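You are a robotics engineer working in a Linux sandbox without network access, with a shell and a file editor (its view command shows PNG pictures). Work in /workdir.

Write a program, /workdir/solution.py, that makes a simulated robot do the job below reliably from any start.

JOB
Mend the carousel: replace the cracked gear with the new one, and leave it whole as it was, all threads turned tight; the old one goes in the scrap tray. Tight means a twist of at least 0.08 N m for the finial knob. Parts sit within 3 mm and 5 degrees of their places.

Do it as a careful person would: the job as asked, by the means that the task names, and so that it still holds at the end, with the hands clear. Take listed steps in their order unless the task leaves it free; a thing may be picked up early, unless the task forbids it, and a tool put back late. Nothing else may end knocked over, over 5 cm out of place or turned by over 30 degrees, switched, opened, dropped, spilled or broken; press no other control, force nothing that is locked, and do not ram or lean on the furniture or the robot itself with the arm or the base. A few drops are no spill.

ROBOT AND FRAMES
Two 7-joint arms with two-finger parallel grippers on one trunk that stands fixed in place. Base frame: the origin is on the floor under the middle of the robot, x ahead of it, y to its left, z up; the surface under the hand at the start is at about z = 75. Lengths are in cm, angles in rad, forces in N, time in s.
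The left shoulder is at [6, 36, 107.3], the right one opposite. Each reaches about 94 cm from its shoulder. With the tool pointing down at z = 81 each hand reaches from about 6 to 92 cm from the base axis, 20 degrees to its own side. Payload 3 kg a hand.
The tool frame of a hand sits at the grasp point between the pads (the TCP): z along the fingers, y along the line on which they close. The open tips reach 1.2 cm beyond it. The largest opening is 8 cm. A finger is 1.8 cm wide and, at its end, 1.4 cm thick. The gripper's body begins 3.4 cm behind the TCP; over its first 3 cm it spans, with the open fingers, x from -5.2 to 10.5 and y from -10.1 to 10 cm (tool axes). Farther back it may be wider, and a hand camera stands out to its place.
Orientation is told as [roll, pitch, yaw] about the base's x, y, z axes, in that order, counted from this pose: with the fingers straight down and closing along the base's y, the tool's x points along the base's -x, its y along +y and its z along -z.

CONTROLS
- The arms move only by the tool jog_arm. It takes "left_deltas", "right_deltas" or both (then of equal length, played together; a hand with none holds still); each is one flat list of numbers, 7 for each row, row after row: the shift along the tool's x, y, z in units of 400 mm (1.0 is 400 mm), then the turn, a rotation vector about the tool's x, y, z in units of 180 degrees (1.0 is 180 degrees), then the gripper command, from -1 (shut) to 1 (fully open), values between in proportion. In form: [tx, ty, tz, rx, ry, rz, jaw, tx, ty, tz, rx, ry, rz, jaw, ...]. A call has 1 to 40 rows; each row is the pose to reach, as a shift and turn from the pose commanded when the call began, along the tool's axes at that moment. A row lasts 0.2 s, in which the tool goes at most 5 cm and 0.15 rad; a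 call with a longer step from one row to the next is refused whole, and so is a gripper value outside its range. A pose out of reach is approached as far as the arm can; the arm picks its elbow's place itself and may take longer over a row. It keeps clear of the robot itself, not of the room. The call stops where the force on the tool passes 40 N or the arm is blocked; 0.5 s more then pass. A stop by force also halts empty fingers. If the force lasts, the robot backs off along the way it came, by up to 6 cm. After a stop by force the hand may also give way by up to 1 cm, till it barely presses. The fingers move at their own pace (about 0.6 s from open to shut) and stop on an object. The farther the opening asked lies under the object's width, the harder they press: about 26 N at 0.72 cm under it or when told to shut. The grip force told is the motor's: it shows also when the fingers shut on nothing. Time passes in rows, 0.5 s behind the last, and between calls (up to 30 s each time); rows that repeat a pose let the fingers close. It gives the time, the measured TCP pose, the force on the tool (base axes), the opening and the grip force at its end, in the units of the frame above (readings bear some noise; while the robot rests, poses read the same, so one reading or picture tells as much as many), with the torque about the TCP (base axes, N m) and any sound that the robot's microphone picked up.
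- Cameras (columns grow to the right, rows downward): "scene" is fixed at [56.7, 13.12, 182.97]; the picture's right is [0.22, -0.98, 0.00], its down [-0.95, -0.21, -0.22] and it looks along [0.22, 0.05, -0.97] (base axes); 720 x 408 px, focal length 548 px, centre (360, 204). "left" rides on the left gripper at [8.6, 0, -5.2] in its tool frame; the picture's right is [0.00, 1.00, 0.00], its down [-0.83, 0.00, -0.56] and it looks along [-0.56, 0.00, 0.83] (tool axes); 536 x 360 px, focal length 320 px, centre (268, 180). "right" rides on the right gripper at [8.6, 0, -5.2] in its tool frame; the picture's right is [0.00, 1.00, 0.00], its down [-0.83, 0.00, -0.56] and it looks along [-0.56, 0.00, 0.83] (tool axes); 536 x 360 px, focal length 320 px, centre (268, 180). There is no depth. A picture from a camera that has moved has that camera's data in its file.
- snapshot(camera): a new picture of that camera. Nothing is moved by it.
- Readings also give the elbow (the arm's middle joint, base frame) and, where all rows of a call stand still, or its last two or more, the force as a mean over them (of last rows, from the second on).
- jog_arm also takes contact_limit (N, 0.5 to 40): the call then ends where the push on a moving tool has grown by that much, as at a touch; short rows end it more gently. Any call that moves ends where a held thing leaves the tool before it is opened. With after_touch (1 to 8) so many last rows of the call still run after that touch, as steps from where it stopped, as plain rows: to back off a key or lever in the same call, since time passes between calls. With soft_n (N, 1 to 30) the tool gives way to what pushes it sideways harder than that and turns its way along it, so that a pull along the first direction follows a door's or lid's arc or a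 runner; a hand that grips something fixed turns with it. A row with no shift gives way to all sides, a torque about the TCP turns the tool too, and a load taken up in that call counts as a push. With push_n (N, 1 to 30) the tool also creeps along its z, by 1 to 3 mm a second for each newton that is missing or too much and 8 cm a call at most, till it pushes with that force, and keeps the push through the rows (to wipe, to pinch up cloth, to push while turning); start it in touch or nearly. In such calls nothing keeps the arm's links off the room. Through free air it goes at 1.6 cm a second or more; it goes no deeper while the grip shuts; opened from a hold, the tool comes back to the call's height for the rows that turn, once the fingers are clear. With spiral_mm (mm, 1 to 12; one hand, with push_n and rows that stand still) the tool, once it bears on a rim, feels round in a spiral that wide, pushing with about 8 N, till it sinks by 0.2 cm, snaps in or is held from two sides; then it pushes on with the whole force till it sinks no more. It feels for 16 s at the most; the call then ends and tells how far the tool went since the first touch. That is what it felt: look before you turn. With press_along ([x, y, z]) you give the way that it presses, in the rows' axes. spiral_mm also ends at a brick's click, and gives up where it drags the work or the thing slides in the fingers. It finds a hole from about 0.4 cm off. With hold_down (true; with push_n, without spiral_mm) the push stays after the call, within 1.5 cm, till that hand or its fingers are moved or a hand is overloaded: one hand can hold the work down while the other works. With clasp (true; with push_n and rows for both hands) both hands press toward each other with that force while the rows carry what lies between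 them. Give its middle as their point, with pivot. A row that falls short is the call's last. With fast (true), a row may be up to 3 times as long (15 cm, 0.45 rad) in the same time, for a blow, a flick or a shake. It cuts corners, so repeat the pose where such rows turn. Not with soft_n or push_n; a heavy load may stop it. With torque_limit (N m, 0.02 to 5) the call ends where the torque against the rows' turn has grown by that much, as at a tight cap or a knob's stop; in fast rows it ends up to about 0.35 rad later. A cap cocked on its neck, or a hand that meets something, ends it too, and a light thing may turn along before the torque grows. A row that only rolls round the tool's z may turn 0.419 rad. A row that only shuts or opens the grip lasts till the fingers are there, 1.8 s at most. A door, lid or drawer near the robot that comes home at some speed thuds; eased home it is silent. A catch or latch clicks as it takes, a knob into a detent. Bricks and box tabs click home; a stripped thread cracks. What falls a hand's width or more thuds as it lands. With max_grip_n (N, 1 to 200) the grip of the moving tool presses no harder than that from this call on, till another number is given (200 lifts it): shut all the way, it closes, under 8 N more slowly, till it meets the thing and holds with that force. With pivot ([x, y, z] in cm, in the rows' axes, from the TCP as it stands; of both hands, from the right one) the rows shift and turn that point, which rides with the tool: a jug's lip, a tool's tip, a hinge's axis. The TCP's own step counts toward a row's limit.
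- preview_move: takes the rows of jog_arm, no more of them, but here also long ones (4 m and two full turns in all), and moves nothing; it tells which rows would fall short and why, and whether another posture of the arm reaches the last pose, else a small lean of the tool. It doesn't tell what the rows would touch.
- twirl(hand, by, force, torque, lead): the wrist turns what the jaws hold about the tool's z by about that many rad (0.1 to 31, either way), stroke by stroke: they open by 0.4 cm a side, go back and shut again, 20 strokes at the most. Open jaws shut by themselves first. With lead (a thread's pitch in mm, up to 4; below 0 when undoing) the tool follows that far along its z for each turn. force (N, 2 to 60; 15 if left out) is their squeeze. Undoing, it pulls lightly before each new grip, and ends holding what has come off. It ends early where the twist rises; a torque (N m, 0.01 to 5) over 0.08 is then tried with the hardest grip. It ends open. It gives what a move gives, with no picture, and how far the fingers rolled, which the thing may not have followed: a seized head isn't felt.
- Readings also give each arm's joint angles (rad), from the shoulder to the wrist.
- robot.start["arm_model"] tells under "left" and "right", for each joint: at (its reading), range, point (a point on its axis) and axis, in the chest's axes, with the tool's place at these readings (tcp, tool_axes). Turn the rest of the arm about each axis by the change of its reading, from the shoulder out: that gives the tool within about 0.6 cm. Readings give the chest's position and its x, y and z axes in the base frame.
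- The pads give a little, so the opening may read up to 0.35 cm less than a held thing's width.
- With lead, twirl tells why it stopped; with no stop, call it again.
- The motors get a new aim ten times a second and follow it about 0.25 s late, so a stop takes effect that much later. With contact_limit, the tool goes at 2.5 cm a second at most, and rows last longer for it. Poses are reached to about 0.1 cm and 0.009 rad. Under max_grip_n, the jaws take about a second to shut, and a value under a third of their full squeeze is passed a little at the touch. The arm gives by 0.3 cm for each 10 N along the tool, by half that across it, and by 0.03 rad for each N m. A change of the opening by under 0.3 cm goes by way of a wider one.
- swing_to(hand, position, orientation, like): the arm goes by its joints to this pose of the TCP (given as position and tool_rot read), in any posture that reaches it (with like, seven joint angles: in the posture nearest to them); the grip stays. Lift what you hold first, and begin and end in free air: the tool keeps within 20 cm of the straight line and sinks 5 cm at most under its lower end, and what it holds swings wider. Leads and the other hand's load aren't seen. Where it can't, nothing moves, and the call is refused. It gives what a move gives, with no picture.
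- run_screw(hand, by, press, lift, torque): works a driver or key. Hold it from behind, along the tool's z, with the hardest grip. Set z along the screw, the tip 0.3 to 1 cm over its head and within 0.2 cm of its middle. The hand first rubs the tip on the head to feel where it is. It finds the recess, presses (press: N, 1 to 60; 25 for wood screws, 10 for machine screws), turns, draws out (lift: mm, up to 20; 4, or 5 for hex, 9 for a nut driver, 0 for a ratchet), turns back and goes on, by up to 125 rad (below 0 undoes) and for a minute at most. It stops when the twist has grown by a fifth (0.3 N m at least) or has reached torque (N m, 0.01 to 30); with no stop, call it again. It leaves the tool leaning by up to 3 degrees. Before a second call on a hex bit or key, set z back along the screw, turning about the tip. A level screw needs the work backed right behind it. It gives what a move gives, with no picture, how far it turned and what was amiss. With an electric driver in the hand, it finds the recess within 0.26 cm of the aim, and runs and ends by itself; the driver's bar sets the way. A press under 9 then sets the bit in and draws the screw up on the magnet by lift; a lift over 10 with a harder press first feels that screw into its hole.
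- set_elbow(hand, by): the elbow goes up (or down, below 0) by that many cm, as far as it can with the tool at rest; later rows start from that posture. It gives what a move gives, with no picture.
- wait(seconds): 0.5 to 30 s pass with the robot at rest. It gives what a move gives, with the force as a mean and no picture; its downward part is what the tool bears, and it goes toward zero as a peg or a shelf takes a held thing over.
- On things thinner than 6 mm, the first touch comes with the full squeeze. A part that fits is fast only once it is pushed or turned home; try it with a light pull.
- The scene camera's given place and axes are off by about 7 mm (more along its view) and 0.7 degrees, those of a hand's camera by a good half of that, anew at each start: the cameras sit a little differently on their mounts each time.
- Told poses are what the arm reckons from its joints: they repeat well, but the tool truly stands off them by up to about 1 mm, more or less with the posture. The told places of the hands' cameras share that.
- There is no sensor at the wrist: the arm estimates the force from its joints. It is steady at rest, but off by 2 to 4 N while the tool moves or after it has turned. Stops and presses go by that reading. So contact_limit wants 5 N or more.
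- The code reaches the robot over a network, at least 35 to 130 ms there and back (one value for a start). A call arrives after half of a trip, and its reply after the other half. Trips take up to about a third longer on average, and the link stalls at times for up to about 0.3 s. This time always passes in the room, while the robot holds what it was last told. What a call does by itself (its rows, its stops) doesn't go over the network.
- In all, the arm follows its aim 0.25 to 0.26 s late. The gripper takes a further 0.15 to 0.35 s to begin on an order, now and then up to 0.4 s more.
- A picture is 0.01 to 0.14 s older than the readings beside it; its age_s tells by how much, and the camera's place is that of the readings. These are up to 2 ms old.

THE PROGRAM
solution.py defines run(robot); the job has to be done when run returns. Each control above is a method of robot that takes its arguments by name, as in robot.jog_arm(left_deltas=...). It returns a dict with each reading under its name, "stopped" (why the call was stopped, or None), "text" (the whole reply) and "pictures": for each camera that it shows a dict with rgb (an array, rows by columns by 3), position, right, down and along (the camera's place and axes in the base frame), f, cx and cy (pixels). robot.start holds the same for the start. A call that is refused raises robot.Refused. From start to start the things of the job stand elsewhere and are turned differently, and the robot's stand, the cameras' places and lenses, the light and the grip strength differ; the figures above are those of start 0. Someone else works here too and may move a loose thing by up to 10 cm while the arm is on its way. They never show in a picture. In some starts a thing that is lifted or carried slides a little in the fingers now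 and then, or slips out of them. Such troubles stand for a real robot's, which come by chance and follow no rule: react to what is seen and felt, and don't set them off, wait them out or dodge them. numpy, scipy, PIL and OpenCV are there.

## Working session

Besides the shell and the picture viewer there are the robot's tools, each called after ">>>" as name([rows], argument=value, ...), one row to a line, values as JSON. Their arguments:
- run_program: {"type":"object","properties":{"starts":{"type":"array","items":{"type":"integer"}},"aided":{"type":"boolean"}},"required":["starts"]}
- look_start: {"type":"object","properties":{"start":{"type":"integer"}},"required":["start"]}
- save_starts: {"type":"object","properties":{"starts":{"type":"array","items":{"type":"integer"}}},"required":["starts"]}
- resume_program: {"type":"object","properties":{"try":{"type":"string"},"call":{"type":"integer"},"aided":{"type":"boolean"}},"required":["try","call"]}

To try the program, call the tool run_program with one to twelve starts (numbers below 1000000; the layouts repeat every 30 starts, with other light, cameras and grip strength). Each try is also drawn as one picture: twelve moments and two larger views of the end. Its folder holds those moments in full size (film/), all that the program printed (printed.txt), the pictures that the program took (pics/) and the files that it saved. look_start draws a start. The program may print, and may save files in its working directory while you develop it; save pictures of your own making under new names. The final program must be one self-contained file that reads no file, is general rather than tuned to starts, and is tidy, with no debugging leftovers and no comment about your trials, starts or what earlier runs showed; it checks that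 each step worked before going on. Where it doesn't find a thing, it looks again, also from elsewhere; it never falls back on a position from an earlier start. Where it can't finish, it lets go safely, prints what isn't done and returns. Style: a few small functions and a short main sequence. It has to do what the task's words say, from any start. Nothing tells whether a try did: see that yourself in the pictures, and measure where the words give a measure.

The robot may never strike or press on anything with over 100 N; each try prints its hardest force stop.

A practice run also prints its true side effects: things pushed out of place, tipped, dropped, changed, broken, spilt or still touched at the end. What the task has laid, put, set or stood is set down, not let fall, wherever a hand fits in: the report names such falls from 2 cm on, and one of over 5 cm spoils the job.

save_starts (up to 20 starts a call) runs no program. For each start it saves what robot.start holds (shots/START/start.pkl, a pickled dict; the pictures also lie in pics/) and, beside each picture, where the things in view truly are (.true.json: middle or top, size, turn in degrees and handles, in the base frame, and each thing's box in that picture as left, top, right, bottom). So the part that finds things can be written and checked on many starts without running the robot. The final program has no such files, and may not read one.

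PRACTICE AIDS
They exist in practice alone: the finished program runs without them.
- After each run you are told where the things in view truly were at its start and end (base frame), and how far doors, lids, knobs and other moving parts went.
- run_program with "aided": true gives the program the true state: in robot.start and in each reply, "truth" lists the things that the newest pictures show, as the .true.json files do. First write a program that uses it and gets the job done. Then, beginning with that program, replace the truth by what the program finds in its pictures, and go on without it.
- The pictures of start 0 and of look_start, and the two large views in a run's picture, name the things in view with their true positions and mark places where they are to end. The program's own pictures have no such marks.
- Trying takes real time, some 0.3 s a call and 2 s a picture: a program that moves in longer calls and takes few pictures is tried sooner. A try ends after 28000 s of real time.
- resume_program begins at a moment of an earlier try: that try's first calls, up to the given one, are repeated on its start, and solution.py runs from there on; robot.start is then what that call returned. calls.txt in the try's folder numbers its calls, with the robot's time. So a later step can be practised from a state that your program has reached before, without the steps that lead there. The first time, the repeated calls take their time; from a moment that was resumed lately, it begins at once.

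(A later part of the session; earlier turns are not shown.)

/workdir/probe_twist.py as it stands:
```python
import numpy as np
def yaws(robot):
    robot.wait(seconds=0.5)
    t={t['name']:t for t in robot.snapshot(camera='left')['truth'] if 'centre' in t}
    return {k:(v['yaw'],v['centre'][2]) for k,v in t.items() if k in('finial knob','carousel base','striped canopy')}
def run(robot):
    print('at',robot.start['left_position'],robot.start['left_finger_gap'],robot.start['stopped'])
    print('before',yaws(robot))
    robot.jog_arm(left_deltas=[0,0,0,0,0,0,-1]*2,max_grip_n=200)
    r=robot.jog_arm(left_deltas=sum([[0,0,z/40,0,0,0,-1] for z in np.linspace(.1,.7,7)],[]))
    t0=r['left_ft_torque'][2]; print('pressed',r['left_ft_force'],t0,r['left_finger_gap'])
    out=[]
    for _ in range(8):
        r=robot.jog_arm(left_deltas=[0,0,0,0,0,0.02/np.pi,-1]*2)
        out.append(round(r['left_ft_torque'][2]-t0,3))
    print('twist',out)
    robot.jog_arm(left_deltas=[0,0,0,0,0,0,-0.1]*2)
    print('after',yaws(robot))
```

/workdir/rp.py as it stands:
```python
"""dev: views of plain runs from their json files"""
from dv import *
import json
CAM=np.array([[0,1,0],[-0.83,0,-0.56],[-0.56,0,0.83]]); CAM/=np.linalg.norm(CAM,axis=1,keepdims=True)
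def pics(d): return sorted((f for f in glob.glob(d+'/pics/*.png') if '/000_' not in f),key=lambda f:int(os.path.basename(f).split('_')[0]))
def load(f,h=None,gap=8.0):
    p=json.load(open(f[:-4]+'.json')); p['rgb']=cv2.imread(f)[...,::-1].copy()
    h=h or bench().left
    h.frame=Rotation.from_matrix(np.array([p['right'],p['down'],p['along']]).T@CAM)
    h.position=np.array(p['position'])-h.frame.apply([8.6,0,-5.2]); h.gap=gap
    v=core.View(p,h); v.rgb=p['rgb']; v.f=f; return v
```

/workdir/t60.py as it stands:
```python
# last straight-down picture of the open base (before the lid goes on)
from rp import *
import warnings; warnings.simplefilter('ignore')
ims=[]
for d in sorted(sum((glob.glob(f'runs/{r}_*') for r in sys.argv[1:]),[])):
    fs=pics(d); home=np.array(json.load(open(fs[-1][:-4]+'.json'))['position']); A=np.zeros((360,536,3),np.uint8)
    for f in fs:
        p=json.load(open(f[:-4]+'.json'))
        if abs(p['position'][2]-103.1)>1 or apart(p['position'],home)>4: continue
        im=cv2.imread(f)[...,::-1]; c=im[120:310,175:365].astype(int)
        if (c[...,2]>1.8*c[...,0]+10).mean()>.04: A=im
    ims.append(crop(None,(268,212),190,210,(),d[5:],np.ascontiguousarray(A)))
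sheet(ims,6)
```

```bash
cd /workdir && cat > dev_yaw.py <<'EOF'


# ================= development wrapper: true turns =================
import sys as _sys
class _Robot:
    def __init__(s,r): s.r=r; s.start=r.start; s.Refused=r.Refused; s.n=0; s.log=open('yaws.txt','w')
    def __getattr__(s,name):
        def call(**kw):
            s.n+=1; o=getattr(s.r,name)(**kw)
            if name=='snapshot':
                f=_sys._getframe(1); who=[]; b=None; part=None
                while f:
                    who.append(f.f_code.co_name)
                    if isinstance(f.f_locals.get('self'),Bench): b=f.f_locals['self']
                    if part is None and isinstance(f.f_locals.get('part'),Part): part=f.f_locals['part']
                    f=f.f_back
                t={t['name']:t for t in o.get('truth',[]) if 'centre' in t}
                print(s.n,kw['camera'][0],'<'.join(who[1:5]),part and part.name,'|',*['%s %s'%(k[:6],t[k]['yaw'] if k in t else '-') for k in ('carousel base','base lid','car platform','striped canopy')],
                      '| pin %.1f turned'%np.degrees(b.base.yaw),*['%.1f'%np.degrees(p.turned) for p in (b.base,b.lid,b.platform,b.canopy)],file=s.log,flush=True)
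            return o
        return call
_run=run
def run(robot): _run(_Robot(robot))
EOF
cat core.py dev_yaw.py > solution.py
```

```text
(no output)
```

>>> run_program(starts=[283,247,307,242,261,248], aided=true)

```text
start 283: the program ran to its end; ended at 1038 s after 525 calls; force stops 0; side effects: none; picture: runs/060_start283/film.png
truly, at the start (base frame, cm): carousel base middle [80.9, 10.0, 82.2], turned -101.0 degrees; base lid middle [80.9, 10.0, 78.6], turned -101.0 degrees; car platform middle [80.9, 10.0, 82.8], turned -101.0 degrees; striped canopy middle [80.9, 10.0, 86.5], turned -101.0 degrees; new gear middle [84.0, 23.1, 75.9], turned 90.0 degrees; finial knob middle [80.9, 10.0, 89.8], turned -101.0 degrees; scrap tray top [83.6, -13.1, 75.4], turned -98.0 degrees; scrap tray middle [83.6, -13.1, 76.5], turned -98.0 degrees
truly, at the end (base frame, cm): carousel base middle [81.0, 10.0, 82.2], turned -108.0 degrees; base lid middle [80.9, 10.0, 78.6], turned -94.0 degrees; car platform middle [80.9, 10.0, 82.8], turned -98.0 degrees; striped canopy middle [80.9, 10.0, 86.5], turned -101.0 degrees; finial knob middle [81.0, 10.0, 89.8], turned -169.0 degrees; cracked gear middle [83.6, -13.0, 76.3], turned -116.0 degrees; scrap tray top [83.6, -13.1, 75.4], turned -98.0 degrees
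Trying again: the fingers are empty.
Trying again: the fingers are empty.
The carousel is mended.

start 247: the program ran to its end; ended at 800 s after 422 calls; force stops 0; side effects: none; picture: runs/060_start247/film.png
truly, at the start (base frame, cm): carousel base middle [74.7, 20.0, 82.2], turned -97.0 degrees; base lid middle [74.7, 20.0, 78.6], turned -97.0 degrees; car platform middle [74.7, 20.0, 82.8], turned -97.0 degrees; striped canopy middle [74.7, 20.0, 86.5], turned -97.0 degrees; new gear middle [72.7, -1.1, 75.9], turned -72.0 degrees; finial knob middle [74.7, 20.0, 89.8], turned -97.0 degrees; scrap tray top [83.0, 2.0, 75.4], turned 177.0 degrees; scrap tray middle [83.0, 2.0, 76.5], turned 177.0 degrees
truly, at the end (base frame, cm): carousel base middle [74.6, 20.0, 82.2], turned -99.0 degrees; base lid middle [74.6, 20.0, 78.6], turned -95.0 degrees; car platform middle [74.6, 20.0, 82.8], turned -97.0 degrees; striped canopy middle [74.6, 20.0, 86.5], turned -98.0 degrees; finial knob middle [74.6, 20.0, 89.8], turned -165.0 degrees; cracked gear middle [83.1, 1.9, 76.3], turned -158.0 degrees; scrap tray top [83.0, 2.0, 75.4], turned 177.0 degrees
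The carousel is mended.

start 307: the program ran to its end; ended at 864 s after 449 calls; force stops 0; side effects: none; picture: runs/060_start307/film.png
truly, at the start (base frame, cm): carousel base middle [74.7, 20.0, 82.2], turned -97.0 degrees; base lid middle [74.7, 20.0, 78.6], turned -97.0 degrees; car platform middle [74.7, 20.0, 82.8], turned -97.0 degrees; striped canopy middle [74.7, 20.0, 86.5], turned -97.0 degrees; new gear middle [72.7, -1.1, 75.9], turned -72.0 degrees; finial knob middle [74.7, 20.0, 89.8], turned -97.0 degrees; scrap tray top [83.0, 2.0, 75.4], turned 177.0 degrees
truly, at the end (base frame, cm): carousel base middle [74.6, 19.9, 82.2], turned -98.0 degrees; base lid middle [74.6, 20.0, 78.6], turned -99.0 degrees; car platform middle [74.6, 20.0, 82.8], turned -91.0 degrees; striped canopy middle [74.6, 20.0, 86.5], turned -97.0 degrees; finial knob middle [74.6, 19.9, 89.8], turned -174.0 degrees; cracked gear middle [82.7, 1.9, 76.3], turned -158.0 degrees; scrap tray top [83.0, 2.0, 75.4], turned 177.0 degrees
Trying again: the fingers are empty.
The carousel is mended.

start 242: the program ran to its end; ended at 816 s after 423 calls; force stops 0; side effects: none; picture: runs/060_start242/film.png
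truly, at the start (base frame, cm): carousel base middle [69.0, 5.4, 82.2], turned -135.0 degrees; base lid middle [69.0, 5.4, 78.6], turned -135.0 degrees; car platform middle [69.0, 5.4, 82.8], turned -135.0 degrees; striped canopy middle [69.0, 5.4, 86.5], turned -135.0 degrees; new gear middle [81.1, 4.2, 75.9], turned -137.0 degrees; finial knob middle [69.0, 5.4, 89.8], turned -135.0 degrees; scrap tray top [73.8, -14.6, 75.4], turned -82.0 degrees; scrap tray middle [73.8, -14.6, 76.5], turned -82.0 degrees
truly, at the end (base frame, cm): carousel base middle [68.9, 5.4, 82.2], turned -138.0 degrees; base lid middle [69.0, 5.4, 78.6], turned -136.0 degrees; car platform middle [68.9, 5.4, 82.8], turned -135.0 degrees; striped canopy middle [68.9, 5.4, 86.5], turned -135.0 degrees; finial knob middle [68.9, 5.4, 89.8], turned 163.0 degrees; cracked gear middle [73.6, -14.5, 76.3], turned -172.0 degrees; scrap tray top [73.8, -14.6, 75.4], turned -82.0 degrees
The carousel is mended.

start 261: the program ran to its end; ended at 1000 s after 480 calls; force stops 0; side effects: none; picture: runs/060_start261/film.png
truly, at the start (base frame, cm): carousel base middle [74.2, 14.7, 82.2], turned -81.0 degrees; base lid middle [74.2, 14.7, 78.6], turned -81.0 degrees; car platform middle [74.2, 14.7, 82.8], turned -81.0 degrees; striped canopy middle [74.2, 14.7, 86.5], turned -81.0 degrees; new gear middle [68.9, 25.3, 75.9], turned 167.0 degrees; finial knob middle [74.2, 14.7, 89.8], turned -81.0 degrees; scrap tray top [70.6, -9.0, 75.4], turned 79.0 degrees; scrap tray middle [70.6, -9.0, 76.5], turned 79.0 degrees
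truly, at the end (base frame, cm): carousel base middle [74.3, 14.6, 82.2], turned -82.0 degrees; base lid middle [74.4, 14.6, 78.6], turned -83.0 degrees; car platform middle [74.4, 14.6, 82.8], turned -80.0 degrees; striped canopy middle [74.3, 14.6, 86.5], turned -81.0 degrees; finial knob middle [74.3, 14.6, 89.8], turned -146.0 degrees; cracked gear middle [70.5, -9.0, 76.3], turned -79.0 degrees; scrap tray top [70.6, -9.0, 75.4], turned 79.0 degrees
Trying again: the platform has moved.
The carousel is mended.

start 248: the program ran to its end; ended at 950 s after 512 calls; force stops 0; side effects: none; picture: runs/060_start248/film.png
truly, at the start (base frame, cm): carousel base middle [75.4, 0.6, 82.2], turned -152.0 degrees; base lid middle [75.4, 0.6, 78.6], turned -152.0 degrees; car platform middle [75.4, 0.6, 82.8], turned -152.0 degrees; striped canopy middle [75.4, 0.6, 86.5], turned -152.0 degrees; new gear middle [77.0, 14.1, 75.9], turned 146.0 degrees; finial knob middle [75.4, 0.6, 89.8], turned -152.0 degrees; scrap tray top [74.8, -21.4, 75.4], turned -115.0 degrees; scrap tray middle [74.8, -21.4, 76.5], turned -115.0 degrees
truly, at the end (base frame, cm): carousel base middle [75.3, 0.5, 82.2], turned -157.0 degrees; base lid middle [75.3, 0.6, 78.6], turned -157.0 degrees; car platform middle [75.3, 0.6, 82.8], turned -154.0 degrees; striped canopy middle [75.3, 0.6, 86.5], turned -153.0 degrees; finial knob middle [75.3, 0.5, 89.8], turned 37.0 degrees; cracked gear middle [74.9, -21.5, 76.3], turned -120.0 degrees; scrap tray top [74.8, -21.4, 75.4], turned -115.0 degrees
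Trying again: the fingers are empty.
The carousel is mended.
```

```bash
cd /workdir && cp core.py solution.py; for s in 283 247; do echo == $s; grep -v circle runs/060_start$s/yaws.txt | sed 's/view<view_from<look<//; s/view<//' | tail -n +9 | cut -c1-150; done
```

```text
== 283
42 l view_from<look<confirm<locate new gear | carous -101.0 base l -101.0 car pl -101.0 stripe -101.0 | pin 0.0 turned 0.0 0.0 0.0 0.0
45 l view_from<look<confirm<locate canopy | carous -101.0 base l -101.0 car pl -101.0 stripe -101.0 | pin 0.0 turned 0.0 0.0 0.0 0.0
49 l grasp<take<handle<move_carousel canopy | carous -101.0 base l -101.0 car pl -101.0 stripe -101.0 | pin 0.0 turned -0.2 0.0 0.0 0.0
59 l view_from<look<confirm<locate canopy | carous -101.0 base l -101.0 car pl -101.0 stripe -101.0 | pin 0.0 turned -0.2 0.0 0.0 -0.0
63 l grasp<take<handle<take_apart finial | carous -101.0 base l -101.0 car pl -101.0 stripe -101.0 | pin 0.0 turned -0.4 0.0 0.0 -0.0
116 l unscrew<carry<set_down<park finial | carous -100.0 base l -100.0 car pl -100.0 stripe -100.0 | pin 0.0 turned -0.1 0.0 0.0 -0.0
126 l view_from<look<confirm<locate canopy | carous -100.0 base l -100.0 car pl -100.0 stripe -100.0 | pin 0.0 turned -0.1 0.0 0.0 -0.0
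130 l grasp<take<handle<take_apart canopy | carous -100.0 base l -100.0 car pl -100.0 stripe -100.0 | pin 0.0 turned 0.8 0.0 0.0 -0.0
142 l view_from<look<confirm<locate platform | carous -100.0 base l -100.0 car pl -100.0 stripe -84.0 | pin 0.0 turned 0.6 0.0 0.0 15.9
146 l grasp<take<handle<take_apart platform | carous -100.0 base l -100.0 car pl -100.0 stripe -84.0 | pin 0.0 turned 0.6 0.0 0.0 15.9
166 l view_from<look<confirm<locate platform | carous -100.0 base l -99.0 car pl -97.0 stripe -84.0 | pin 0.0 turned 0.6 0.0 0.0 15.9
170 l grasp<take<handle<take_apart platform | carous -100.0 base l -99.0 car pl -97.0 stripe -84.0 | pin 0.0 turned 0.6 0.0 0.0 15.9
182 l view_from<look<confirm<locate lid | carous -101.0 base l -101.0 car pl -71.0 stripe -84.0 | pin 0.0 turned 0.6 0.0 25.4 15.9
186 l grasp<take<handle<take_apart lid | carous -101.0 base l -101.0 car pl -71.0 stripe -84.0 | pin 0.0 turned 0.6 0.0 25.4 15.9
198 l view_from<look<confirm<locate green gear | carous -101.0 base l -61.0 car pl -71.0 stripe -84.0 | pin 0.0 turned 0.6 37.8 25.4 15.9
202 l grasp<take<handle<take_apart green gear | carous -101.0 base l -61.0 car pl -71.0 stripe -84.0 | pin 0.0 turned 0.6 37.8 25.4 15.9
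222 l view_from<look<confirm<locate green gear | carous -101.0 base l -61.0 car pl -71.0 stripe -84.0 | pin 0.0 turned 0.6 37.8 25.4 15.9
226 l grasp<take<handle<take_apart green gear | carous -101.0 base l -61.0 car pl -71.0 stripe -84.0 | pin 0.0 turned 0.6 37.8 25.4 15.9
238 l view_from<look<confirm<locate base | carous -101.0 base l -61.0 car pl -71.0 stripe -84.0 | pin 0.0 turned 0.6 37.8 25.4 15.9
241 l view_from<look<confirm<locate tray | carous -101.0 base l -61.0 car pl -71.0 stripe -84.0 | pin -147.3 turned 0.6 37.8 25.4 15.9
244 l view_from<look<confirm<locate cracked gear | carous -101.0 base l -61.0 car pl -71.0 stripe -84.0 | pin -147.3 turned 0.6 37.8 25.4 15.9
249 r view_from<look<fit_camera<handle cracked gear | carous -101.0 base l -61.0 car pl -71.0 stripe -84.0 | pin -147.3 turned 0.6 37.8 25.4 15.9
252 r view_from<look<fit_camera<handle cracked gear | carous -101.0 base l -61.0 car pl -71.0 stripe -84.0 | pin -147.3 turned 0.6 37.8 25.4 15.9
268 r view_from<look<confirm<locate tray | carous -101.0 base l -61.0 car pl -71.0 stripe -84.0 | pin -147.3 turned 0.6 37.8 25.4 15.9
271 r view_from<look<confirm<locate cracked gear | carous -101.0 base l -61.0 car pl -71.0 stripe -84.0 | pin -147.3 turned 0.6 37.8 25.4 15.9
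275 r grasp<take<handle<remove_gear cracked gear | carous -101.0 base l -61.0 car pl -71.0 stripe -84.0 | pin -147.3 turned 0.6 37.8 25.4 15.9
287 r view_from<look<confirm<locate tray | carous -103.0 base l -61.0 car pl -71.0 stripe -84.0 | pin -147.3 turned 0.6 37.8 25.4 15.9
290 r view_from<look<confirm<locate cracked gear | carous -103.0 base l -61.0 car pl -71.0 stripe -84.0 | pin -147.3 turned 0.6 37.8 25.4 15.9
295 l view_from<look<confirm<locate base | carous -103.0 base l -61.0 car pl -71.0 stripe -84.0 | pin -147.3 turned 0.6 37.8 25.4 15.9
298 l view_from<look<confirm<locate new gear | carous -103.0 base l -61.0 car pl -71.0 stripe -84.0 | pin -148.9 turned 0.6 37.8 25.4 15.9
302 l grasp<take<handle<rebuild new gear | carous -103.0 base l -61.0 car pl -71.0 stripe -84.0 | pin -148.9 turned 0.6 37.8 25.4 15.9
320 l view_from<look<confirm<locate base | carous -105.0 base l -61.0 car pl -71.0 stripe -84.0 | pin -148.9 turned 0.6 37.8 25.4 15.9
323 l view_from<look<confirm<locate green gear | carous -105.0 base l -61.0 car pl -71.0 stripe -84.0 | pin -151.1 turned 0.6 37.8 25.4 15.9
327 l grasp<take<handle<rebuild green gear | carous -105.0 base l -61.0 car pl -71.0 stripe -84.0 | pin -151.1 turned 0.6 37.8 25.4 15.9
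348 l view_from<look<confirm<locate base | carous -106.0 base l -61.0 car pl -71.0 stripe -84.0 | pin -151.1 turned 0.6 37.8 25.4 15.9
351 l view_from<look<confirm<locate lid | carous -106.0 base l -61.0 car pl -71.0 stripe -84.0 | pin -150.0 turned 0.6 37.8 25.4 15.9
355 l grasp<take<handle<rebuild lid | carous -106.0 base l -61.0 car pl -71.0 stripe -84.0 | pin -150.0 turned 0.6 37.8 25.4 15.9
374 l view_from<look<confirm<locate lid | carous -106.0 base l -93.0 car pl -71.0 stripe -84.0 | pin -150.0 turned 0.6 0.0 25.4 15.9
377 l view_from<look<confirm<locate platform | carous -106.0 base l -93.0 car pl -71.0 stripe -84.0 | pin -150.0 turned 0.6 0.0 25.4 15.9
381 l grasp<take<handle<rebuild platform | carous -106.0 base l -93.0 car pl -71.0 stripe -84.0 | pin -150.0 turned 0.6 0.0 25.4 15.9
399 l view_from<look<confirm<locate platform | carous -106.0 base l -93.0 car pl -97.0 stripe -84.0 | pin -150.0 turned 0.6 0.0 0.2 15.9
402 l view_from<look<confirm<locate canopy | carous -106.0 base l -93.0 car pl -97.0 stripe -84.0 | pin -150.0 turned 0.6 0.0 0.2 15.9
406 l grasp<take<handle<rebuild canopy | carous -106.0 base l -93.0 car pl -97.0 stripe -84.0 | pin -150.0 turned 0.6 0.0 0.2 15.9
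425 l view_from<look<confirm<locate canopy | carous -106.0 base l -93.0 car pl -97.0 stripe -100.0 | pin -150.0 turned 0.6 0.0 0.2 0.2
428 l view_from<look<confirm<locate finial | carous -106.0 base l -93.0 car pl -97.0 stripe -100.0 | pin -150.0 turned 0.6 0.0 0.2 0.2
432 l grasp<take<handle<rebuild finial | carous -106.0 base l -93.0 car pl -97.0 stripe -100.0 | pin -150.0 turned 0.6 0.0 0.2 0.2
440 l screw<handle<rebuild<run finial | carous -106.0 base l -93.0 car pl -97.0 stripe -100.0 | pin -150.0 turned 0.6 0.0 0.2 0.2
478 l tighten<run<run<<module> None | carous -112.0 base l -99.0 car pl -103.0 stripe -106.0 | pin -150.0 turned 0.5 0.0 0.2 0.2
485 l tighten<run<run<<module> None | carous -112.0 base l -99.0 car pl -103.0 stripe -106.0 | pin -150.0 turned -5.1 0.0 0.2 0.2
492 l tighten<run<run<<module> None | carous -113.0 base l -100.0 car pl -103.0 stripe -107.0 | pin -150.0 turned -5.3 0.0 0.2 0.2
499 l tighten<run<run<<module> None | carous -113.0 base l -100.0 car pl -103.0 stripe -107.0 | pin -150.0 turned -5.7 0.0 0.2 0.2
506 l tighten<run<run<<module> None | carous -117.0 base l -104.0 car pl -107.0 stripe -111.0 | pin -150.0 turned -5.7 0.0 0.2 0.2
510 l view_from<look<confirm<locate canopy | carous -117.0 base l -104.0 car pl -107.0 stripe -111.0 | pin -150.0 turned -9.8 0.0 0.2 0.2
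514 l grasp<take<handle<move_carousel canopy | carous -117.0 base l -104.0 car pl -107.0 stripe -111.0 | pin -150.0 turned -9.9 0.0 0.2 0.2
524 l view_from<look<confirm<locate canopy | carous -108.0 base l -94.0 car pl -98.0 stripe -101.0 | pin -150.0 turned -9.9 0.0 0.2 10.1
== 247
42 l view_from<look<confirm<locate new gear | carous -97.0 base l -97.0 car pl -97.0 stripe -97.0 | pin 0.0 turned 0.0 0.0 0.0 0.0
45 l view_from<look<confirm<locate canopy | carous -97.0 base l -97.0 car pl -97.0 stripe -97.0 | pin 0.0 turned 0.0 0.0 0.0 0.0
49 l grasp<take<handle<take_apart finial | carous -97.0 base l -97.0 car pl -97.0 stripe -97.0 | pin 0.0 turned 0.5 0.0 0.0 0.0
102 l unscrew<carry<set_down<park finial | carous -95.0 base l -95.0 car pl -95.0 stripe -95.0 | pin 0.0 turned 0.7 0.0 0.0 0.0
112 l view_from<look<confirm<locate canopy | carous -95.0 base l -95.0 car pl -95.0 stripe -95.0 | pin 0.0 turned 0.7 0.0 0.0 0.0
116 l grasp<take<handle<take_apart canopy | carous -95.0 base l -95.0 car pl -95.0 stripe -95.0 | pin 0.0 turned 2.4 0.0 0.0 0.0
128 l view_from<look<confirm<locate platform | carous -95.0 base l -95.0 car pl -95.0 stripe -52.0 | pin 0.0 turned 2.3 0.0 0.0 43.6
132 l grasp<take<handle<take_apart platform | carous -95.0 base l -95.0 car pl -95.0 stripe -52.0 | pin 0.0 turned 2.3 0.0 0.0 43.6
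144 l view_from<look<confirm<locate lid | carous -95.0 base l -95.0 car pl -72.0 stripe -52.0 | pin 0.0 turned 2.3 0.0 22.0 43.6
148 l grasp<take<handle<take_apart lid | carous -95.0 base l -95.0 car pl -72.0 stripe -52.0 | pin 0.0 turned 2.3 0.0 22.0 43.6
160 l view_from<look<confirm<locate green gear | carous -95.0 base l -116.0 car pl -72.0 stripe -52.0 | pin 0.0 turned 2.3 -23.8 22.0 43.6
164 l grasp<take<handle<take_apart green gear | carous -95.0 base l -116.0 car pl -72.0 stripe -52.0 | pin 0.0 turned 2.3 -23.8 22.0 43.6
176 l view_from<look<confirm<locate base | carous -96.0 base l -116.0 car pl -72.0 stripe -52.0 | pin 0.0 turned 2.3 -23.8 22.0 43.6
179 l view_from<look<confirm<locate tray | carous -96.0 base l -116.0 car pl -72.0 stripe -52.0 | pin -140.6 turned 2.3 -23.8 22.0 43.6
182 l view_from<look<confirm<locate cracked gear | carous -96.0 base l -116.0 car pl -72.0 stripe -52.0 | pin -140.6 turned 2.3 -23.8 22.0 43.6
186 l grasp<take<handle<remove_gear cracked gear | carous -96.0 base l -116.0 car pl -72.0 stripe -52.0 | pin -140.6 turned 2.3 -23.8 22.0 43.6
200 l view_from<look<confirm<locate tray | carous -95.0 base l -116.0 car pl -72.0 stripe -52.0 | pin -140.6 turned 2.3 -23.8 22.0 43.6
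203 l view_from<look<confirm<locate cracked gear | carous -95.0 base l -116.0 car pl -72.0 stripe -52.0 | pin -140.6 turned 2.3 -23.8 22.0 43.6
206 l view_from<look<confirm<locate base | carous -95.0 base l -116.0 car pl -72.0 stripe -52.0 | pin -140.6 turned 2.3 -23.8 22.0 43.6
209 l view_from<look<confirm<locate new gear | carous -95.0 base l -116.0 car pl -72.0 stripe -52.0 | pin -140.3 turned 2.3 -23.8 22.0 43.6
213 l grasp<take<handle<rebuild new gear | carous -95.0 base l -116.0 car pl -72.0 stripe -52.0 | pin -140.3 turned 2.3 -23.8 22.0 43.6
232 l view_from<look<confirm<locate base | carous -96.0 base l -116.0 car pl -72.0 stripe -52.0 | pin -140.3 turned 2.3 -23.8 22.0 43.6
235 l view_from<look<confirm<locate green gear | carous -96.0 base l -116.0 car pl -72.0 stripe -52.0 | pin -137.0 turned 2.3 -23.8 22.0 43.6
239 l grasp<take<handle<rebuild green gear | carous -96.0 base l -116.0 car pl -72.0 stripe -52.0 | pin -137.0 turned 2.3 -23.8 22.0 43.6
257 l view_from<look<confirm<locate base | carous -96.0 base l -116.0 car pl -72.0 stripe -52.0 | pin -137.0 turned 2.3 -23.8 22.0 43.6
260 l view_from<look<confirm<locate lid | carous -96.0 base l -116.0 car pl -72.0 stripe -52.0 | pin -139.4 turned 2.3 -23.8 22.0 43.6
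264 l grasp<take<handle<rebuild lid | carous -96.0 base l -116.0 car pl -72.0 stripe -52.0 | pin -139.4 turned 2.3 -23.8 22.0 43.6
286 l view_from<look<confirm<locate lid | carous -96.0 base l -92.0 car pl -72.0 stripe -52.0 | pin -139.4 turned 2.3 -0.2 22.0 43.6
289 l view_from<look<confirm<locate platform | carous -96.0 base l -92.0 car pl -72.0 stripe -52.0 | pin -139.4 turned 2.3 -0.2 22.0 43.6
293 l grasp<take<handle<rebuild platform | carous -96.0 base l -92.0 car pl -72.0 stripe -52.0 | pin -139.4 turned 2.3 -0.2 22.0 43.6
313 l view_from<look<confirm<locate platform | carous -96.0 base l -92.0 car pl -94.0 stripe -52.0 | pin -139.4 turned 2.3 -0.2 -0.1 43.6
316 l view_from<look<confirm<locate canopy | carous -96.0 base l -92.0 car pl -94.0 stripe -52.0 | pin -139.4 turned 2.3 -0.2 -0.1 43.6
320 l grasp<take<handle<rebuild canopy | carous -96.0 base l -92.0 car pl -94.0 stripe -52.0 | pin -139.4 turned 2.3 -0.2 -0.1 43.6
337 l view_from<look<confirm<locate canopy | carous -96.0 base l -92.0 car pl -94.0 stripe -96.0 | pin -139.4 turned 2.3 -0.2 -0.1 -0.2
340 l view_from<look<confirm<locate finial | carous -96.0 base l -92.0 car pl -94.0 stripe -96.0 | pin -139.4 turned 2.3 -0.2 -0.1 -0.2
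344 l grasp<take<handle<rebuild finial | carous -96.0 base l -92.0 car pl -94.0 stripe -96.0 | pin -139.4 turned 2.3 -0.2 -0.1 -0.2
352 l screw<handle<rebuild<run finial | carous -96.0 base l -92.0 car pl -94.0 stripe -96.0 | pin -139.4 turned 2.3 -0.2 -0.1 -0.2
389 l tighten<run<run<<module> None | carous -97.0 base l -93.0 car pl -95.0 stripe -97.0 | pin -139.4 turned 2.4 -0.2 -0.1 -0.2
396 l tighten<run<run<<module> None | carous -98.0 base l -94.0 car pl -97.0 stripe -98.0 | pin -139.4 turned 1.5 -0.2 -0.1 -0.2
403 l tighten<run<run<<module> None | carous -104.0 base l -101.0 car pl -103.0 stripe -104.0 | pin -139.4 turned 0.2 -0.2 -0.1 -0.2
407 l view_from<look<confirm<locate canopy | carous -104.0 base l -101.0 car pl -103.0 stripe -104.0 | pin -139.4 turned -6.0 -0.2 -0.1 -0.2
411 l grasp<take<handle<move_carousel canopy | carous -104.0 base l -101.0 car pl -103.0 stripe -104.0 | pin -139.4 turned -5.9 -0.2 -0.1 -0.2
421 l view_from<look<confirm<locate canopy | carous -99.0 base l -95.0 car pl -97.0 stripe -98.0 | pin -139.4 turned -5.8 -0.2 -0.1 5.8
```

```bash
cd /workdir && cmp solution.py runs/059_start252/solution.py && echo "plain file in place"
```

```text
plain file in place
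```

>>> run_program(starts=[333,338,344,345,348,349,355,356,357,358,362,369])

```text
start 333: the program ran to its end; ended at 867 s after 445 calls; force stops 0; side effects: none; picture: runs/061_start333/film.png
truly, at the start (base frame, cm): carousel base middle [78.9, 9.5, 82.2], turned -71.0 degrees; base lid middle [78.9, 9.5, 78.6], turned -71.0 degrees; car platform middle [78.9, 9.5, 82.8], turned -71.0 degrees; striped canopy middle [78.9, 9.5, 86.5], turned -71.0 degrees; new gear middle [84.3, 31.1, 75.9], turned -112.0 degrees; finial knob middle [78.9, 9.5, 89.8], turned -71.0 degrees; scrap tray top [85.7, -20.1, 75.4], turned -55.0 degrees
truly, at the end (base frame, cm): carousel base middle [78.9, 9.4, 82.2], turned -71.0 degrees; base lid middle [78.9, 9.4, 78.6], turned -71.0 degrees; car platform middle [78.9, 9.4, 82.8], turned -71.0 degrees; striped canopy middle [78.9, 9.4, 86.5], turned -71.0 degrees; finial knob middle [78.9, 9.4, 89.8], turned -137.0 degrees; cracked gear middle [85.4, -20.0, 76.3], turned -122.0 degrees; scrap tray top [85.7, -20.1, 75.4], turned -55.0 degrees
The carousel is mended.

start 338: the program ran to its end; ended at 901 s after 455 calls; force stops 0; side effects: none; picture: runs/061_start338/film.png
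truly, at the start (base frame, cm): carousel base middle [75.4, 0.6, 82.2], turned -152.0 degrees; base lid middle [75.4, 0.6, 78.6], turned -152.0 degrees; car platform middle [75.4, 0.6, 82.8], turned -152.0 degrees; striped canopy middle [75.4, 0.6, 86.5], turned -152.0 degrees; new gear middle [77.0, 14.1, 75.9], turned 146.0 degrees; finial knob middle [75.4, 0.6, 89.8], turned -152.0 degrees; scrap tray top [74.8, -21.4, 75.4], turned -115.0 degrees
truly, at the end (base frame, cm): carousel base middle [75.3, 0.6, 82.2], turned -157.0 degrees; base lid middle [75.3, 0.7, 78.6], turned -153.0 degrees; car platform middle [75.3, 0.7, 82.8], turned -152.0 degrees; striped canopy middle [75.3, 0.7, 86.5], turned -152.0 degrees; finial knob middle [75.3, 0.6, 89.8], turned 131.0 degrees; cracked gear middle [75.0, -21.6, 76.3], turned -122.0 degrees; scrap tray top [74.8, -21.4, 75.4], turned -115.0 degrees
The carousel is mended.

start 344: the program ran to its end; ended at 918 s after 439 calls; force stops 0; side effects: none; picture: runs/061_start344/film.png
truly, at the start (base frame, cm): carousel base middle [74.8, 20.9, 82.2], turned -48.0 degrees; base lid middle [74.8, 20.9, 78.6], turned -48.0 degrees; car platform middle [74.8, 20.9, 82.8], turned -48.0 degrees; striped canopy middle [74.8, 20.9, 86.5], turned -48.0 degrees; new gear middle [87.8, 18.8, 75.9], turned -109.0 degrees; finial knob middle [74.8, 20.9, 89.8], turned -48.0 degrees; scrap tray top [74.4, -6.0, 75.4], turned -87.0 degrees; scrap tray middle [74.4, -6.0, 76.5], turned -87.0 degrees
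truly, at the end (base frame, cm): carousel base middle [74.9, 20.9, 82.2], turned -49.0 degrees; base lid middle [74.9, 21.0, 78.6], turned -47.0 degrees; car platform middle [74.9, 20.9, 82.8], turned -48.0 degrees; striped canopy middle [74.9, 20.9, 86.5], turned -47.0 degrees; finial knob middle [74.9, 20.9, 89.8], turned -117.0 degrees; cracked gear middle [74.4, -6.0, 76.3], turned -73.0 degrees; scrap tray top [74.4, -6.0, 75.4], turned -87.0 degrees
The carousel is mended.

start 345: the program ran to its end; ended at 875 s after 426 calls; force stops 0; side effects: none; picture: runs/061_start345/film.png
truly, at the start (base frame, cm): carousel base middle [77.6, 28.7, 82.2], turned -20.0 degrees; base lid middle [77.6, 28.7, 78.6], turned -20.0 degrees; car platform middle [77.6, 28.7, 82.8], turned -20.0 degrees; striped canopy middle [77.6, 28.7, 86.5], turned -20.0 degrees; new gear middle [78.2, 46.5, 75.9], turned -143.0 degrees; finial knob middle [77.6, 28.7, 89.8], turned -20.0 degrees; scrap tray top [83.8, 5.5, 75.4], turned -100.0 degrees
truly, at the end (base frame, cm): carousel base middle [77.5, 28.8, 82.2], turned -21.0 degrees; base lid middle [77.6, 28.7, 78.6], turned -21.0 degrees; car platform middle [77.5, 28.7, 82.8], turned -20.0 degrees; striped canopy middle [77.5, 28.7, 86.5], turned -20.0 degrees; finial knob middle [77.5, 28.8, 89.8], turned 129.0 degrees; cracked gear middle [84.1, 5.4, 76.3], turned -66.0 degrees; scrap tray top [83.8, 5.5, 75.4], turned -100.0 degrees
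The carousel is mended.

start 348: the program ran to its end; ended at 858 s after 446 calls; force stops 0; side effects: none; picture: runs/061_start348/film.png
truly, at the start (base frame, cm): carousel base middle [70.1, 17.9, 82.2], turned -54.0 degrees; base lid middle [70.1, 17.9, 78.6], turned -54.0 degrees; car platform middle [70.1, 17.9, 82.8], turned -54.0 degrees; striped canopy middle [70.1, 17.9, 86.5], turned -54.0 degrees; new gear middle [83.1, 12.9, 75.9], turned -124.0 degrees; finial knob middle [70.1, 17.9, 89.8], turned -54.0 degrees; scrap tray top [78.3, -11.4, 75.4], turned -101.0 degrees; scrap tray middle [78.3, -11.4, 76.5], turned -101.0 degrees
truly, at the end (base frame, cm): carousel base middle [70.2, 17.9, 82.2], turned -56.0 degrees; base lid middle [70.2, 18.0, 78.6], turned -57.0 degrees; car platform middle [70.1, 17.9, 82.8], turned -55.0 degrees; striped canopy middle [70.1, 17.9, 86.5], turned -55.0 degrees; finial knob middle [70.2, 17.9, 89.8], turned -126.0 degrees; cracked gear middle [78.0, -11.5, 76.3], turned -110.0 degrees; scrap tray top [78.3, -11.4, 75.4], turned -101.0 degrees
The carousel is mended.

start 349: the program ran to its end; ended at 1003 s after 521 calls; force stops 0; side effects: none; picture: runs/061_start349/film.png
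truly, at the start (base frame, cm): carousel base middle [79.5, 7.9, 82.2], turned -109.0 degrees; base lid middle [79.5, 7.9, 78.6], turned -109.0 degrees; car platform middle [79.5, 7.9, 82.8], turned -109.0 degrees; striped canopy middle [79.5, 7.9, 86.5], turned -109.0 degrees; new gear middle [87.0, -7.7, 75.9], turned -175.0 degrees; finial knob middle [79.5, 7.9, 89.8], turned -109.0 degrees; scrap tray top [70.7, -13.5, 75.4], turned -78.0 degrees; scrap tray middle [70.7, -13.5, 76.5], turned -78.0 degrees
truly, at the end (base frame, cm): carousel base middle [79.5, 8.0, 82.2], turned -108.0 degrees; base lid middle [79.6, 8.0, 78.6], turned -109.0 degrees; car platform middle [79.5, 8.0, 82.8], turned -109.0 degrees; striped canopy middle [79.5, 8.0, 86.5], turned -109.0 degrees; finial knob middle [79.5, 8.0, 89.8], turned -178.0 degrees; cracked gear middle [70.8, -13.5, 76.3], turned -173.0 degrees; scrap tray top [70.7, -13.5, 75.4], turned -78.0 degrees
Trying again: the lid has moved.
The carousel is mended.

start 355: the program ran to its end; ended at 898 s after 464 calls; force stops 0; side effects: none; picture: runs/061_start355/film.png
truly, at the start (base frame, cm): carousel base middle [75.0, 15.1, 82.2], turned -130.0 degrees; base lid middle [75.0, 15.1, 78.6], turned -130.0 degrees; car platform middle [75.0, 15.1, 82.8], turned -130.0 degrees; striped canopy middle [75.0, 15.1, 86.5], turned -130.0 degrees; new gear middle [72.5, 29.7, 75.9], turned -104.0 degrees; finial knob middle [75.0, 15.1, 89.8], turned -130.0 degrees; scrap tray top [83.2, -11.8, 75.4], turned -91.0 degrees; scrap tray middle [83.2, -11.8, 76.5], turned -91.0 degrees
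truly, at the end (base frame, cm): carousel base middle [75.0, 15.1, 82.2], turned -133.0 degrees; base lid middle [74.9, 15.2, 78.6], turned -132.0 degrees; car platform middle [75.0, 15.2, 82.8], turned -134.0 degrees; striped canopy middle [75.0, 15.2, 86.5], turned -134.0 degrees; finial knob middle [75.0, 15.1, 89.8], turned 158.0 degrees; cracked gear middle [82.8, -11.8, 76.3], turned 152.0 degrees; scrap tray top [83.2, -11.8, 75.4], turned -91.0 degrees
The carousel is mended.

start 356: the program ran to its end; ended at 914 s after 472 calls; force stops 0; side effects: none; picture: runs/061_start356/film.png
truly, at the start (base frame, cm): carousel base middle [79.1, 10.1, 82.2], turned -57.0 degrees; base lid middle [79.1, 10.1, 78.6], turned -57.0 degrees; car platform middle [79.1, 10.1, 82.8], turned -57.0 degrees; striped canopy middle [79.1, 10.1, 86.5], turned -57.0 degrees; new gear middle [64.5, 18.6, 75.9], turned 170.0 degrees; finial knob middle [79.1, 10.1, 89.8], turned -57.0 degrees; scrap tray top [81.8, -8.5, 75.4], turned -58.0 degrees; scrap tray middle [81.8, -8.5, 76.5], turned -58.0 degrees
truly, at the end (base frame, cm): carousel base middle [79.1, 10.0, 82.2], turned -58.0 degrees; base lid middle [79.0, 10.0, 78.6], turned -57.0 degrees; car platform middle [79.1, 10.1, 82.8], turned -57.0 degrees; striped canopy middle [79.1, 10.0, 86.5], turned -58.0 degrees; finial knob middle [79.1, 10.0, 89.8], turned -132.0 degrees; cracked gear middle [81.9, -8.5, 76.3], turned -114.0 degrees; scrap tray top [81.8, -8.5, 75.4], turned -58.0 degrees
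The carousel is mended.

start 357: the program ran to its end; ended at 822 s after 443 calls; force stops 0; side effects: none; picture: runs/061_start357/film.png
truly, at the start (base frame, cm): carousel base middle [67.9, 26.0, 82.2], turned -43.0 degrees; base lid middle [67.9, 26.0, 78.6], turned -43.0 degrees; car platform middle [67.9, 26.0, 82.8], turned -43.0 degrees; striped canopy middle [67.9, 26.0, 86.5], turned -43.0 degrees; new gear middle [85.7, 18.2, 75.9], turned -50.0 degrees; finial knob middle [67.9, 26.0, 89.8], turned -43.0 degrees; scrap tray top [78.3, -1.9, 75.4], turned -79.0 degrees
truly, at the end (base frame, cm): carousel base middle [67.9, 26.0, 82.2], turned -44.0 degrees; base lid middle [68.0, 26.0, 78.6], turned -44.0 degrees; car platform middle [68.0, 26.0, 82.8], turned -43.0 degrees; striped canopy middle [68.0, 26.0, 86.5], turned -43.0 degrees; finial knob middle [67.9, 26.0, 89.8], turned -104.0 degrees; cracked gear middle [78.0, -2.0, 76.3], turned -72.0 degrees; scrap tray top [78.3, -1.9, 75.4], turned -79.0 degrees
The carousel is mended.

start 358: the program ran to its end; ended at 895 s after 473 calls; force stops 0; side effects: none; picture: runs/061_start358/film.png
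truly, at the start (base frame, cm): carousel base middle [71.7, 12.5, 82.2], turned -88.0 degrees; base lid middle [71.7, 12.5, 78.6], turned -88.0 degrees; car platform middle [71.7, 12.5, 82.8], turned -88.0 degrees; striped canopy middle [71.7, 12.5, 86.5], turned -88.0 degrees; new gear middle [89.2, 16.7, 75.9], turned 179.0 degrees; finial knob middle [71.7, 12.5, 89.8], turned -88.0 degrees; scrap tray top [73.2, -14.1, 75.4], turned -73.0 degrees; scrap tray middle [73.2, -14.1, 76.5], turned -73.0 degrees
truly, at the end (base frame, cm): carousel base middle [71.8, 12.4, 82.2], turned -88.0 degrees; base lid middle [71.8, 12.4, 78.6], turned -89.0 degrees; car platform middle [71.7, 12.4, 82.8], turned -88.0 degrees; striped canopy middle [71.7, 12.4, 86.5], turned -86.0 degrees; finial knob middle [71.8, 12.4, 89.8], turned -167.0 degrees; cracked gear middle [73.4, -14.0, 76.3], turned -81.0 degrees; scrap tray top [73.2, -14.1, 75.4], turned -73.0 degrees
Trying again: the finial has moved.
The carousel is mended.

start 362: the program ran to its end; ended at 836 s after 435 calls; force stops 0; side effects: none; picture: runs/061_start362/film.png
truly, at the start (base frame, cm): carousel base middle [69.0, 5.4, 82.2], turned -135.0 degrees; base lid middle [69.0, 5.4, 78.6], turned -135.0 degrees; car platform middle [69.0, 5.4, 82.8], turned -135.0 degrees; striped canopy middle [69.0, 5.4, 86.5], turned -135.0 degrees; new gear middle [81.1, 4.2, 75.9], turned -137.0 degrees; finial knob middle [69.0, 5.4, 89.8], turned -135.0 degrees; scrap tray top [73.8, -14.6, 75.4], turned -82.0 degrees; scrap tray middle [73.8, -14.6, 76.5], turned -82.0 degrees
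truly, at the end (base frame, cm): carousel base middle [69.0, 5.3, 82.2], turned -136.0 degrees; base lid middle [69.1, 5.3, 78.6], turned -135.0 degrees; car platform middle [69.1, 5.3, 82.8], turned -135.0 degrees; striped canopy middle [69.0, 5.3, 86.5], turned -135.0 degrees; finial knob middle [69.0, 5.3, 89.8], turned 155.0 degrees; cracked gear middle [73.9, -14.6, 76.3], turned 177.0 degrees; scrap tray top [73.8, -14.6, 75.4], turned -82.0 degrees
The carousel is mended.

start 369: the program ran to its end; ended at 887 s after 472 calls; force stops 0; side effects: none; picture: runs/061_start369/film.png
truly, at the start (base frame, cm): carousel base middle [68.8, 16.8, 82.2], turned -126.0 degrees; base lid middle [68.8, 16.8, 78.6], turned -126.0 degrees; car platform middle [68.8, 16.8, 82.8], turned -126.0 degrees; striped canopy middle [68.8, 16.8, 86.5], turned -126.0 degrees; new gear middle [74.4, -2.1, 75.9], turned 7.0 degrees; finial knob middle [68.8, 16.8, 89.8], turned -126.0 degrees; scrap tray top [79.3, -14.8, 75.4], turned -115.0 degrees; scrap tray middle [79.3, -14.8, 76.5], turned -115.0 degrees
truly, at the end (base frame, cm): carousel base middle [68.7, 16.9, 82.2], turned -127.0 degrees; base lid middle [68.7, 16.9, 78.6], turned -125.0 degrees; car platform middle [68.7, 16.9, 82.8], turned -125.0 degrees; striped canopy middle [68.7, 16.9, 86.5], turned -125.0 degrees; finial knob middle [68.7, 16.9, 89.8], turned 162.0 degrees; cracked gear middle [79.5, -14.9, 76.3], turned -117.0 degrees; scrap tray top [79.3, -14.8, 75.4], turned -115.0 degrees
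The carousel is mended.
```

```bash
cd /workdir && python t60.py 059 061
```

```text
(no output)
```

View /workdir/pics/a.png

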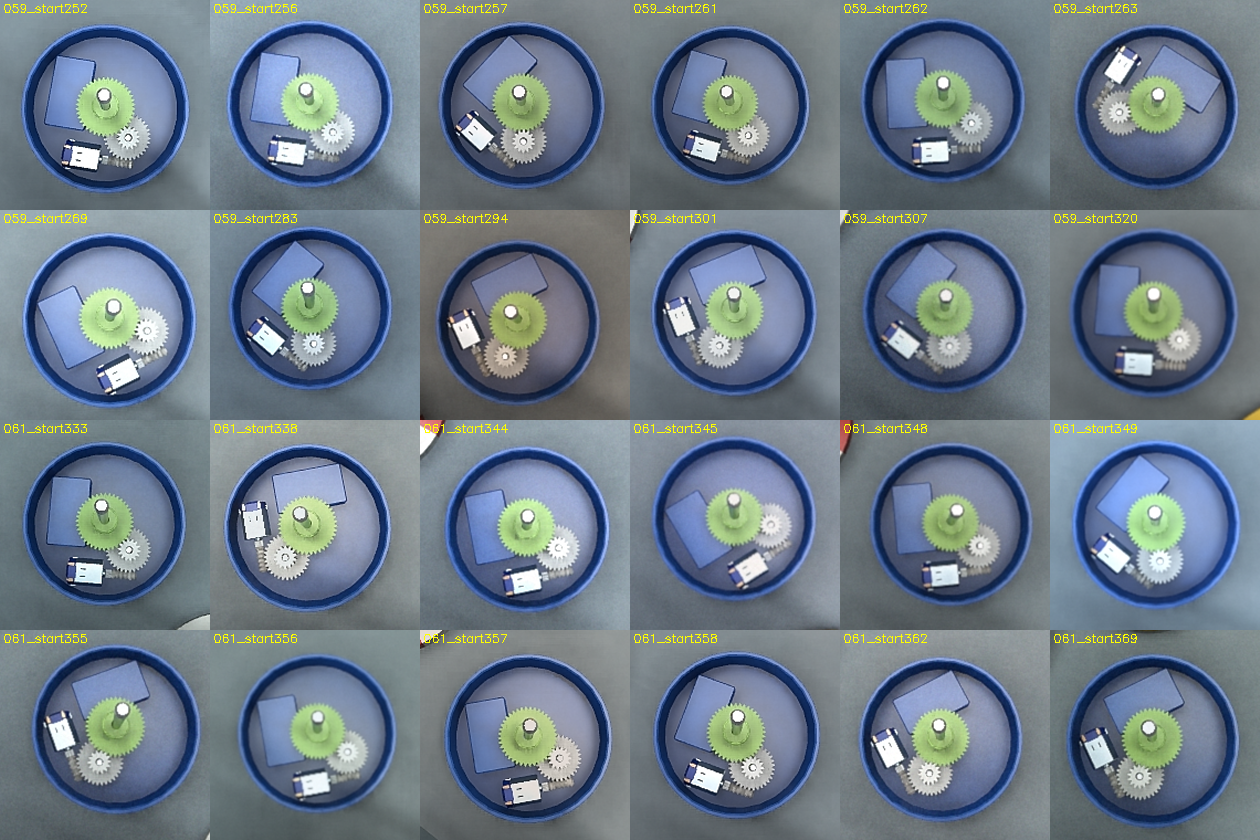

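```bash
cd /workdir && n=$(grep -m1 twirl runs/061_start345/calls.txt | cut -d' ' -f1); sed -n "${n},$((n+48))p" runs/061_start345/calls.txt | awk '{printf "%s:%s ", $1, substr($4,1,4)}'; echo; grep -c "fingers are empty" runs/05[349]_*/printed.txt runs/061_*/printed.txt | grep -v ":0"; cp probe_twist.py solution.py
```

```text
389:twir 390:jog_ 391:jog_ 392:wait 393:snap 394:jog_ 395:jog_ 396:jog_ 397:jog_ 398:jog_ 399:wait 400:snap 401:jog_ 402:jog_ 403:jog_ 404:jog_ 405:jog_ 406:wait 407:snap 408:jog_ 409:jog_ 410:wait 411:snap 412:jog_ 413:jog_ 414:wait 415:snap 416:jog_ 417:jog_ 418:jog_ 419:jog_ 420:jog_ 421:jog_ 422:jog_ 423:jog_ 424:wait 425:snap 426:jog_ 
runs/053_start185/printed.txt:6
runs/053_start224/printed.txt:1
runs/053_start229/printed.txt:1
runs/053_start238/printed.txt:1
runs/054_start247/printed.txt:1
runs/059_start283/printed.txt:1
```

>>> resume_program(try="061_start345", call=405, aided=true)

```text
start 345: the program ran to its end; ended at 858 s after 15 calls; force stops 0; side effects: none; picture: runs/062_start345/film.png
truly, at the start (base frame, cm): carousel base middle [77.6, 28.7, 82.2], turned -20.0 degrees; base lid middle [77.6, 28.7, 78.6], turned -20.0 degrees; car platform middle [77.6, 28.7, 82.8], turned -20.0 degrees; striped canopy middle [77.6, 28.7, 86.5], turned -20.0 degrees; new gear middle [78.2, 46.5, 75.9], turned -143.0 degrees; finial knob middle [77.6, 28.7, 89.8], turned -20.0 degrees; scrap tray top [83.8, 5.5, 75.4], turned -100.0 degrees
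truly, at the end (base frame, cm): carousel base middle [77.9, 27.9, 82.2], turned -35.0 degrees; base lid middle [77.9, 27.9, 78.6], turned -35.0 degrees; car platform middle [77.9, 27.9, 82.8], turned -34.0 degrees; striped canopy middle [77.9, 27.9, 86.5], turned -34.0 degrees; finial knob middle [77.9, 27.9, 89.8], turned 115.0 degrees; cracked gear middle [84.1, 5.4, 76.3], turned -66.0 degrees; scrap tray top [83.8, 5.5, 75.4], turned -100.0 degrees; leaflet middle [100.8, 41.9, 88.3], turned -84.0 degrees; scrap tray middle [83.8, 5.5, 76.5], turned -100.0 degrees
at [77.88, 28.07, 90.11] 3.46 None
before {'carousel base': (-35.0, 82.2), 'striped canopy': (-34.0, 86.5), 'finial knob': (115.0, 89.8)}
pressed [9.4, -3.4, 24.4] 0.08 2.31
twist [0.11, 0.16, 0.04, -0.03, 0.0, -0.03, -0.02, -0.04]
after {'carousel base': (-35.0, 82.2), 'striped canopy': (-34.0, 86.5), 'finial knob': (115.0, 89.8)}
```

```bash
cd /workdir && cp core.py solution.py && cmp solution.py runs/061_start333/solution.py && python -c "import solution" && echo "final file restored"
```

```text
final file restored
```

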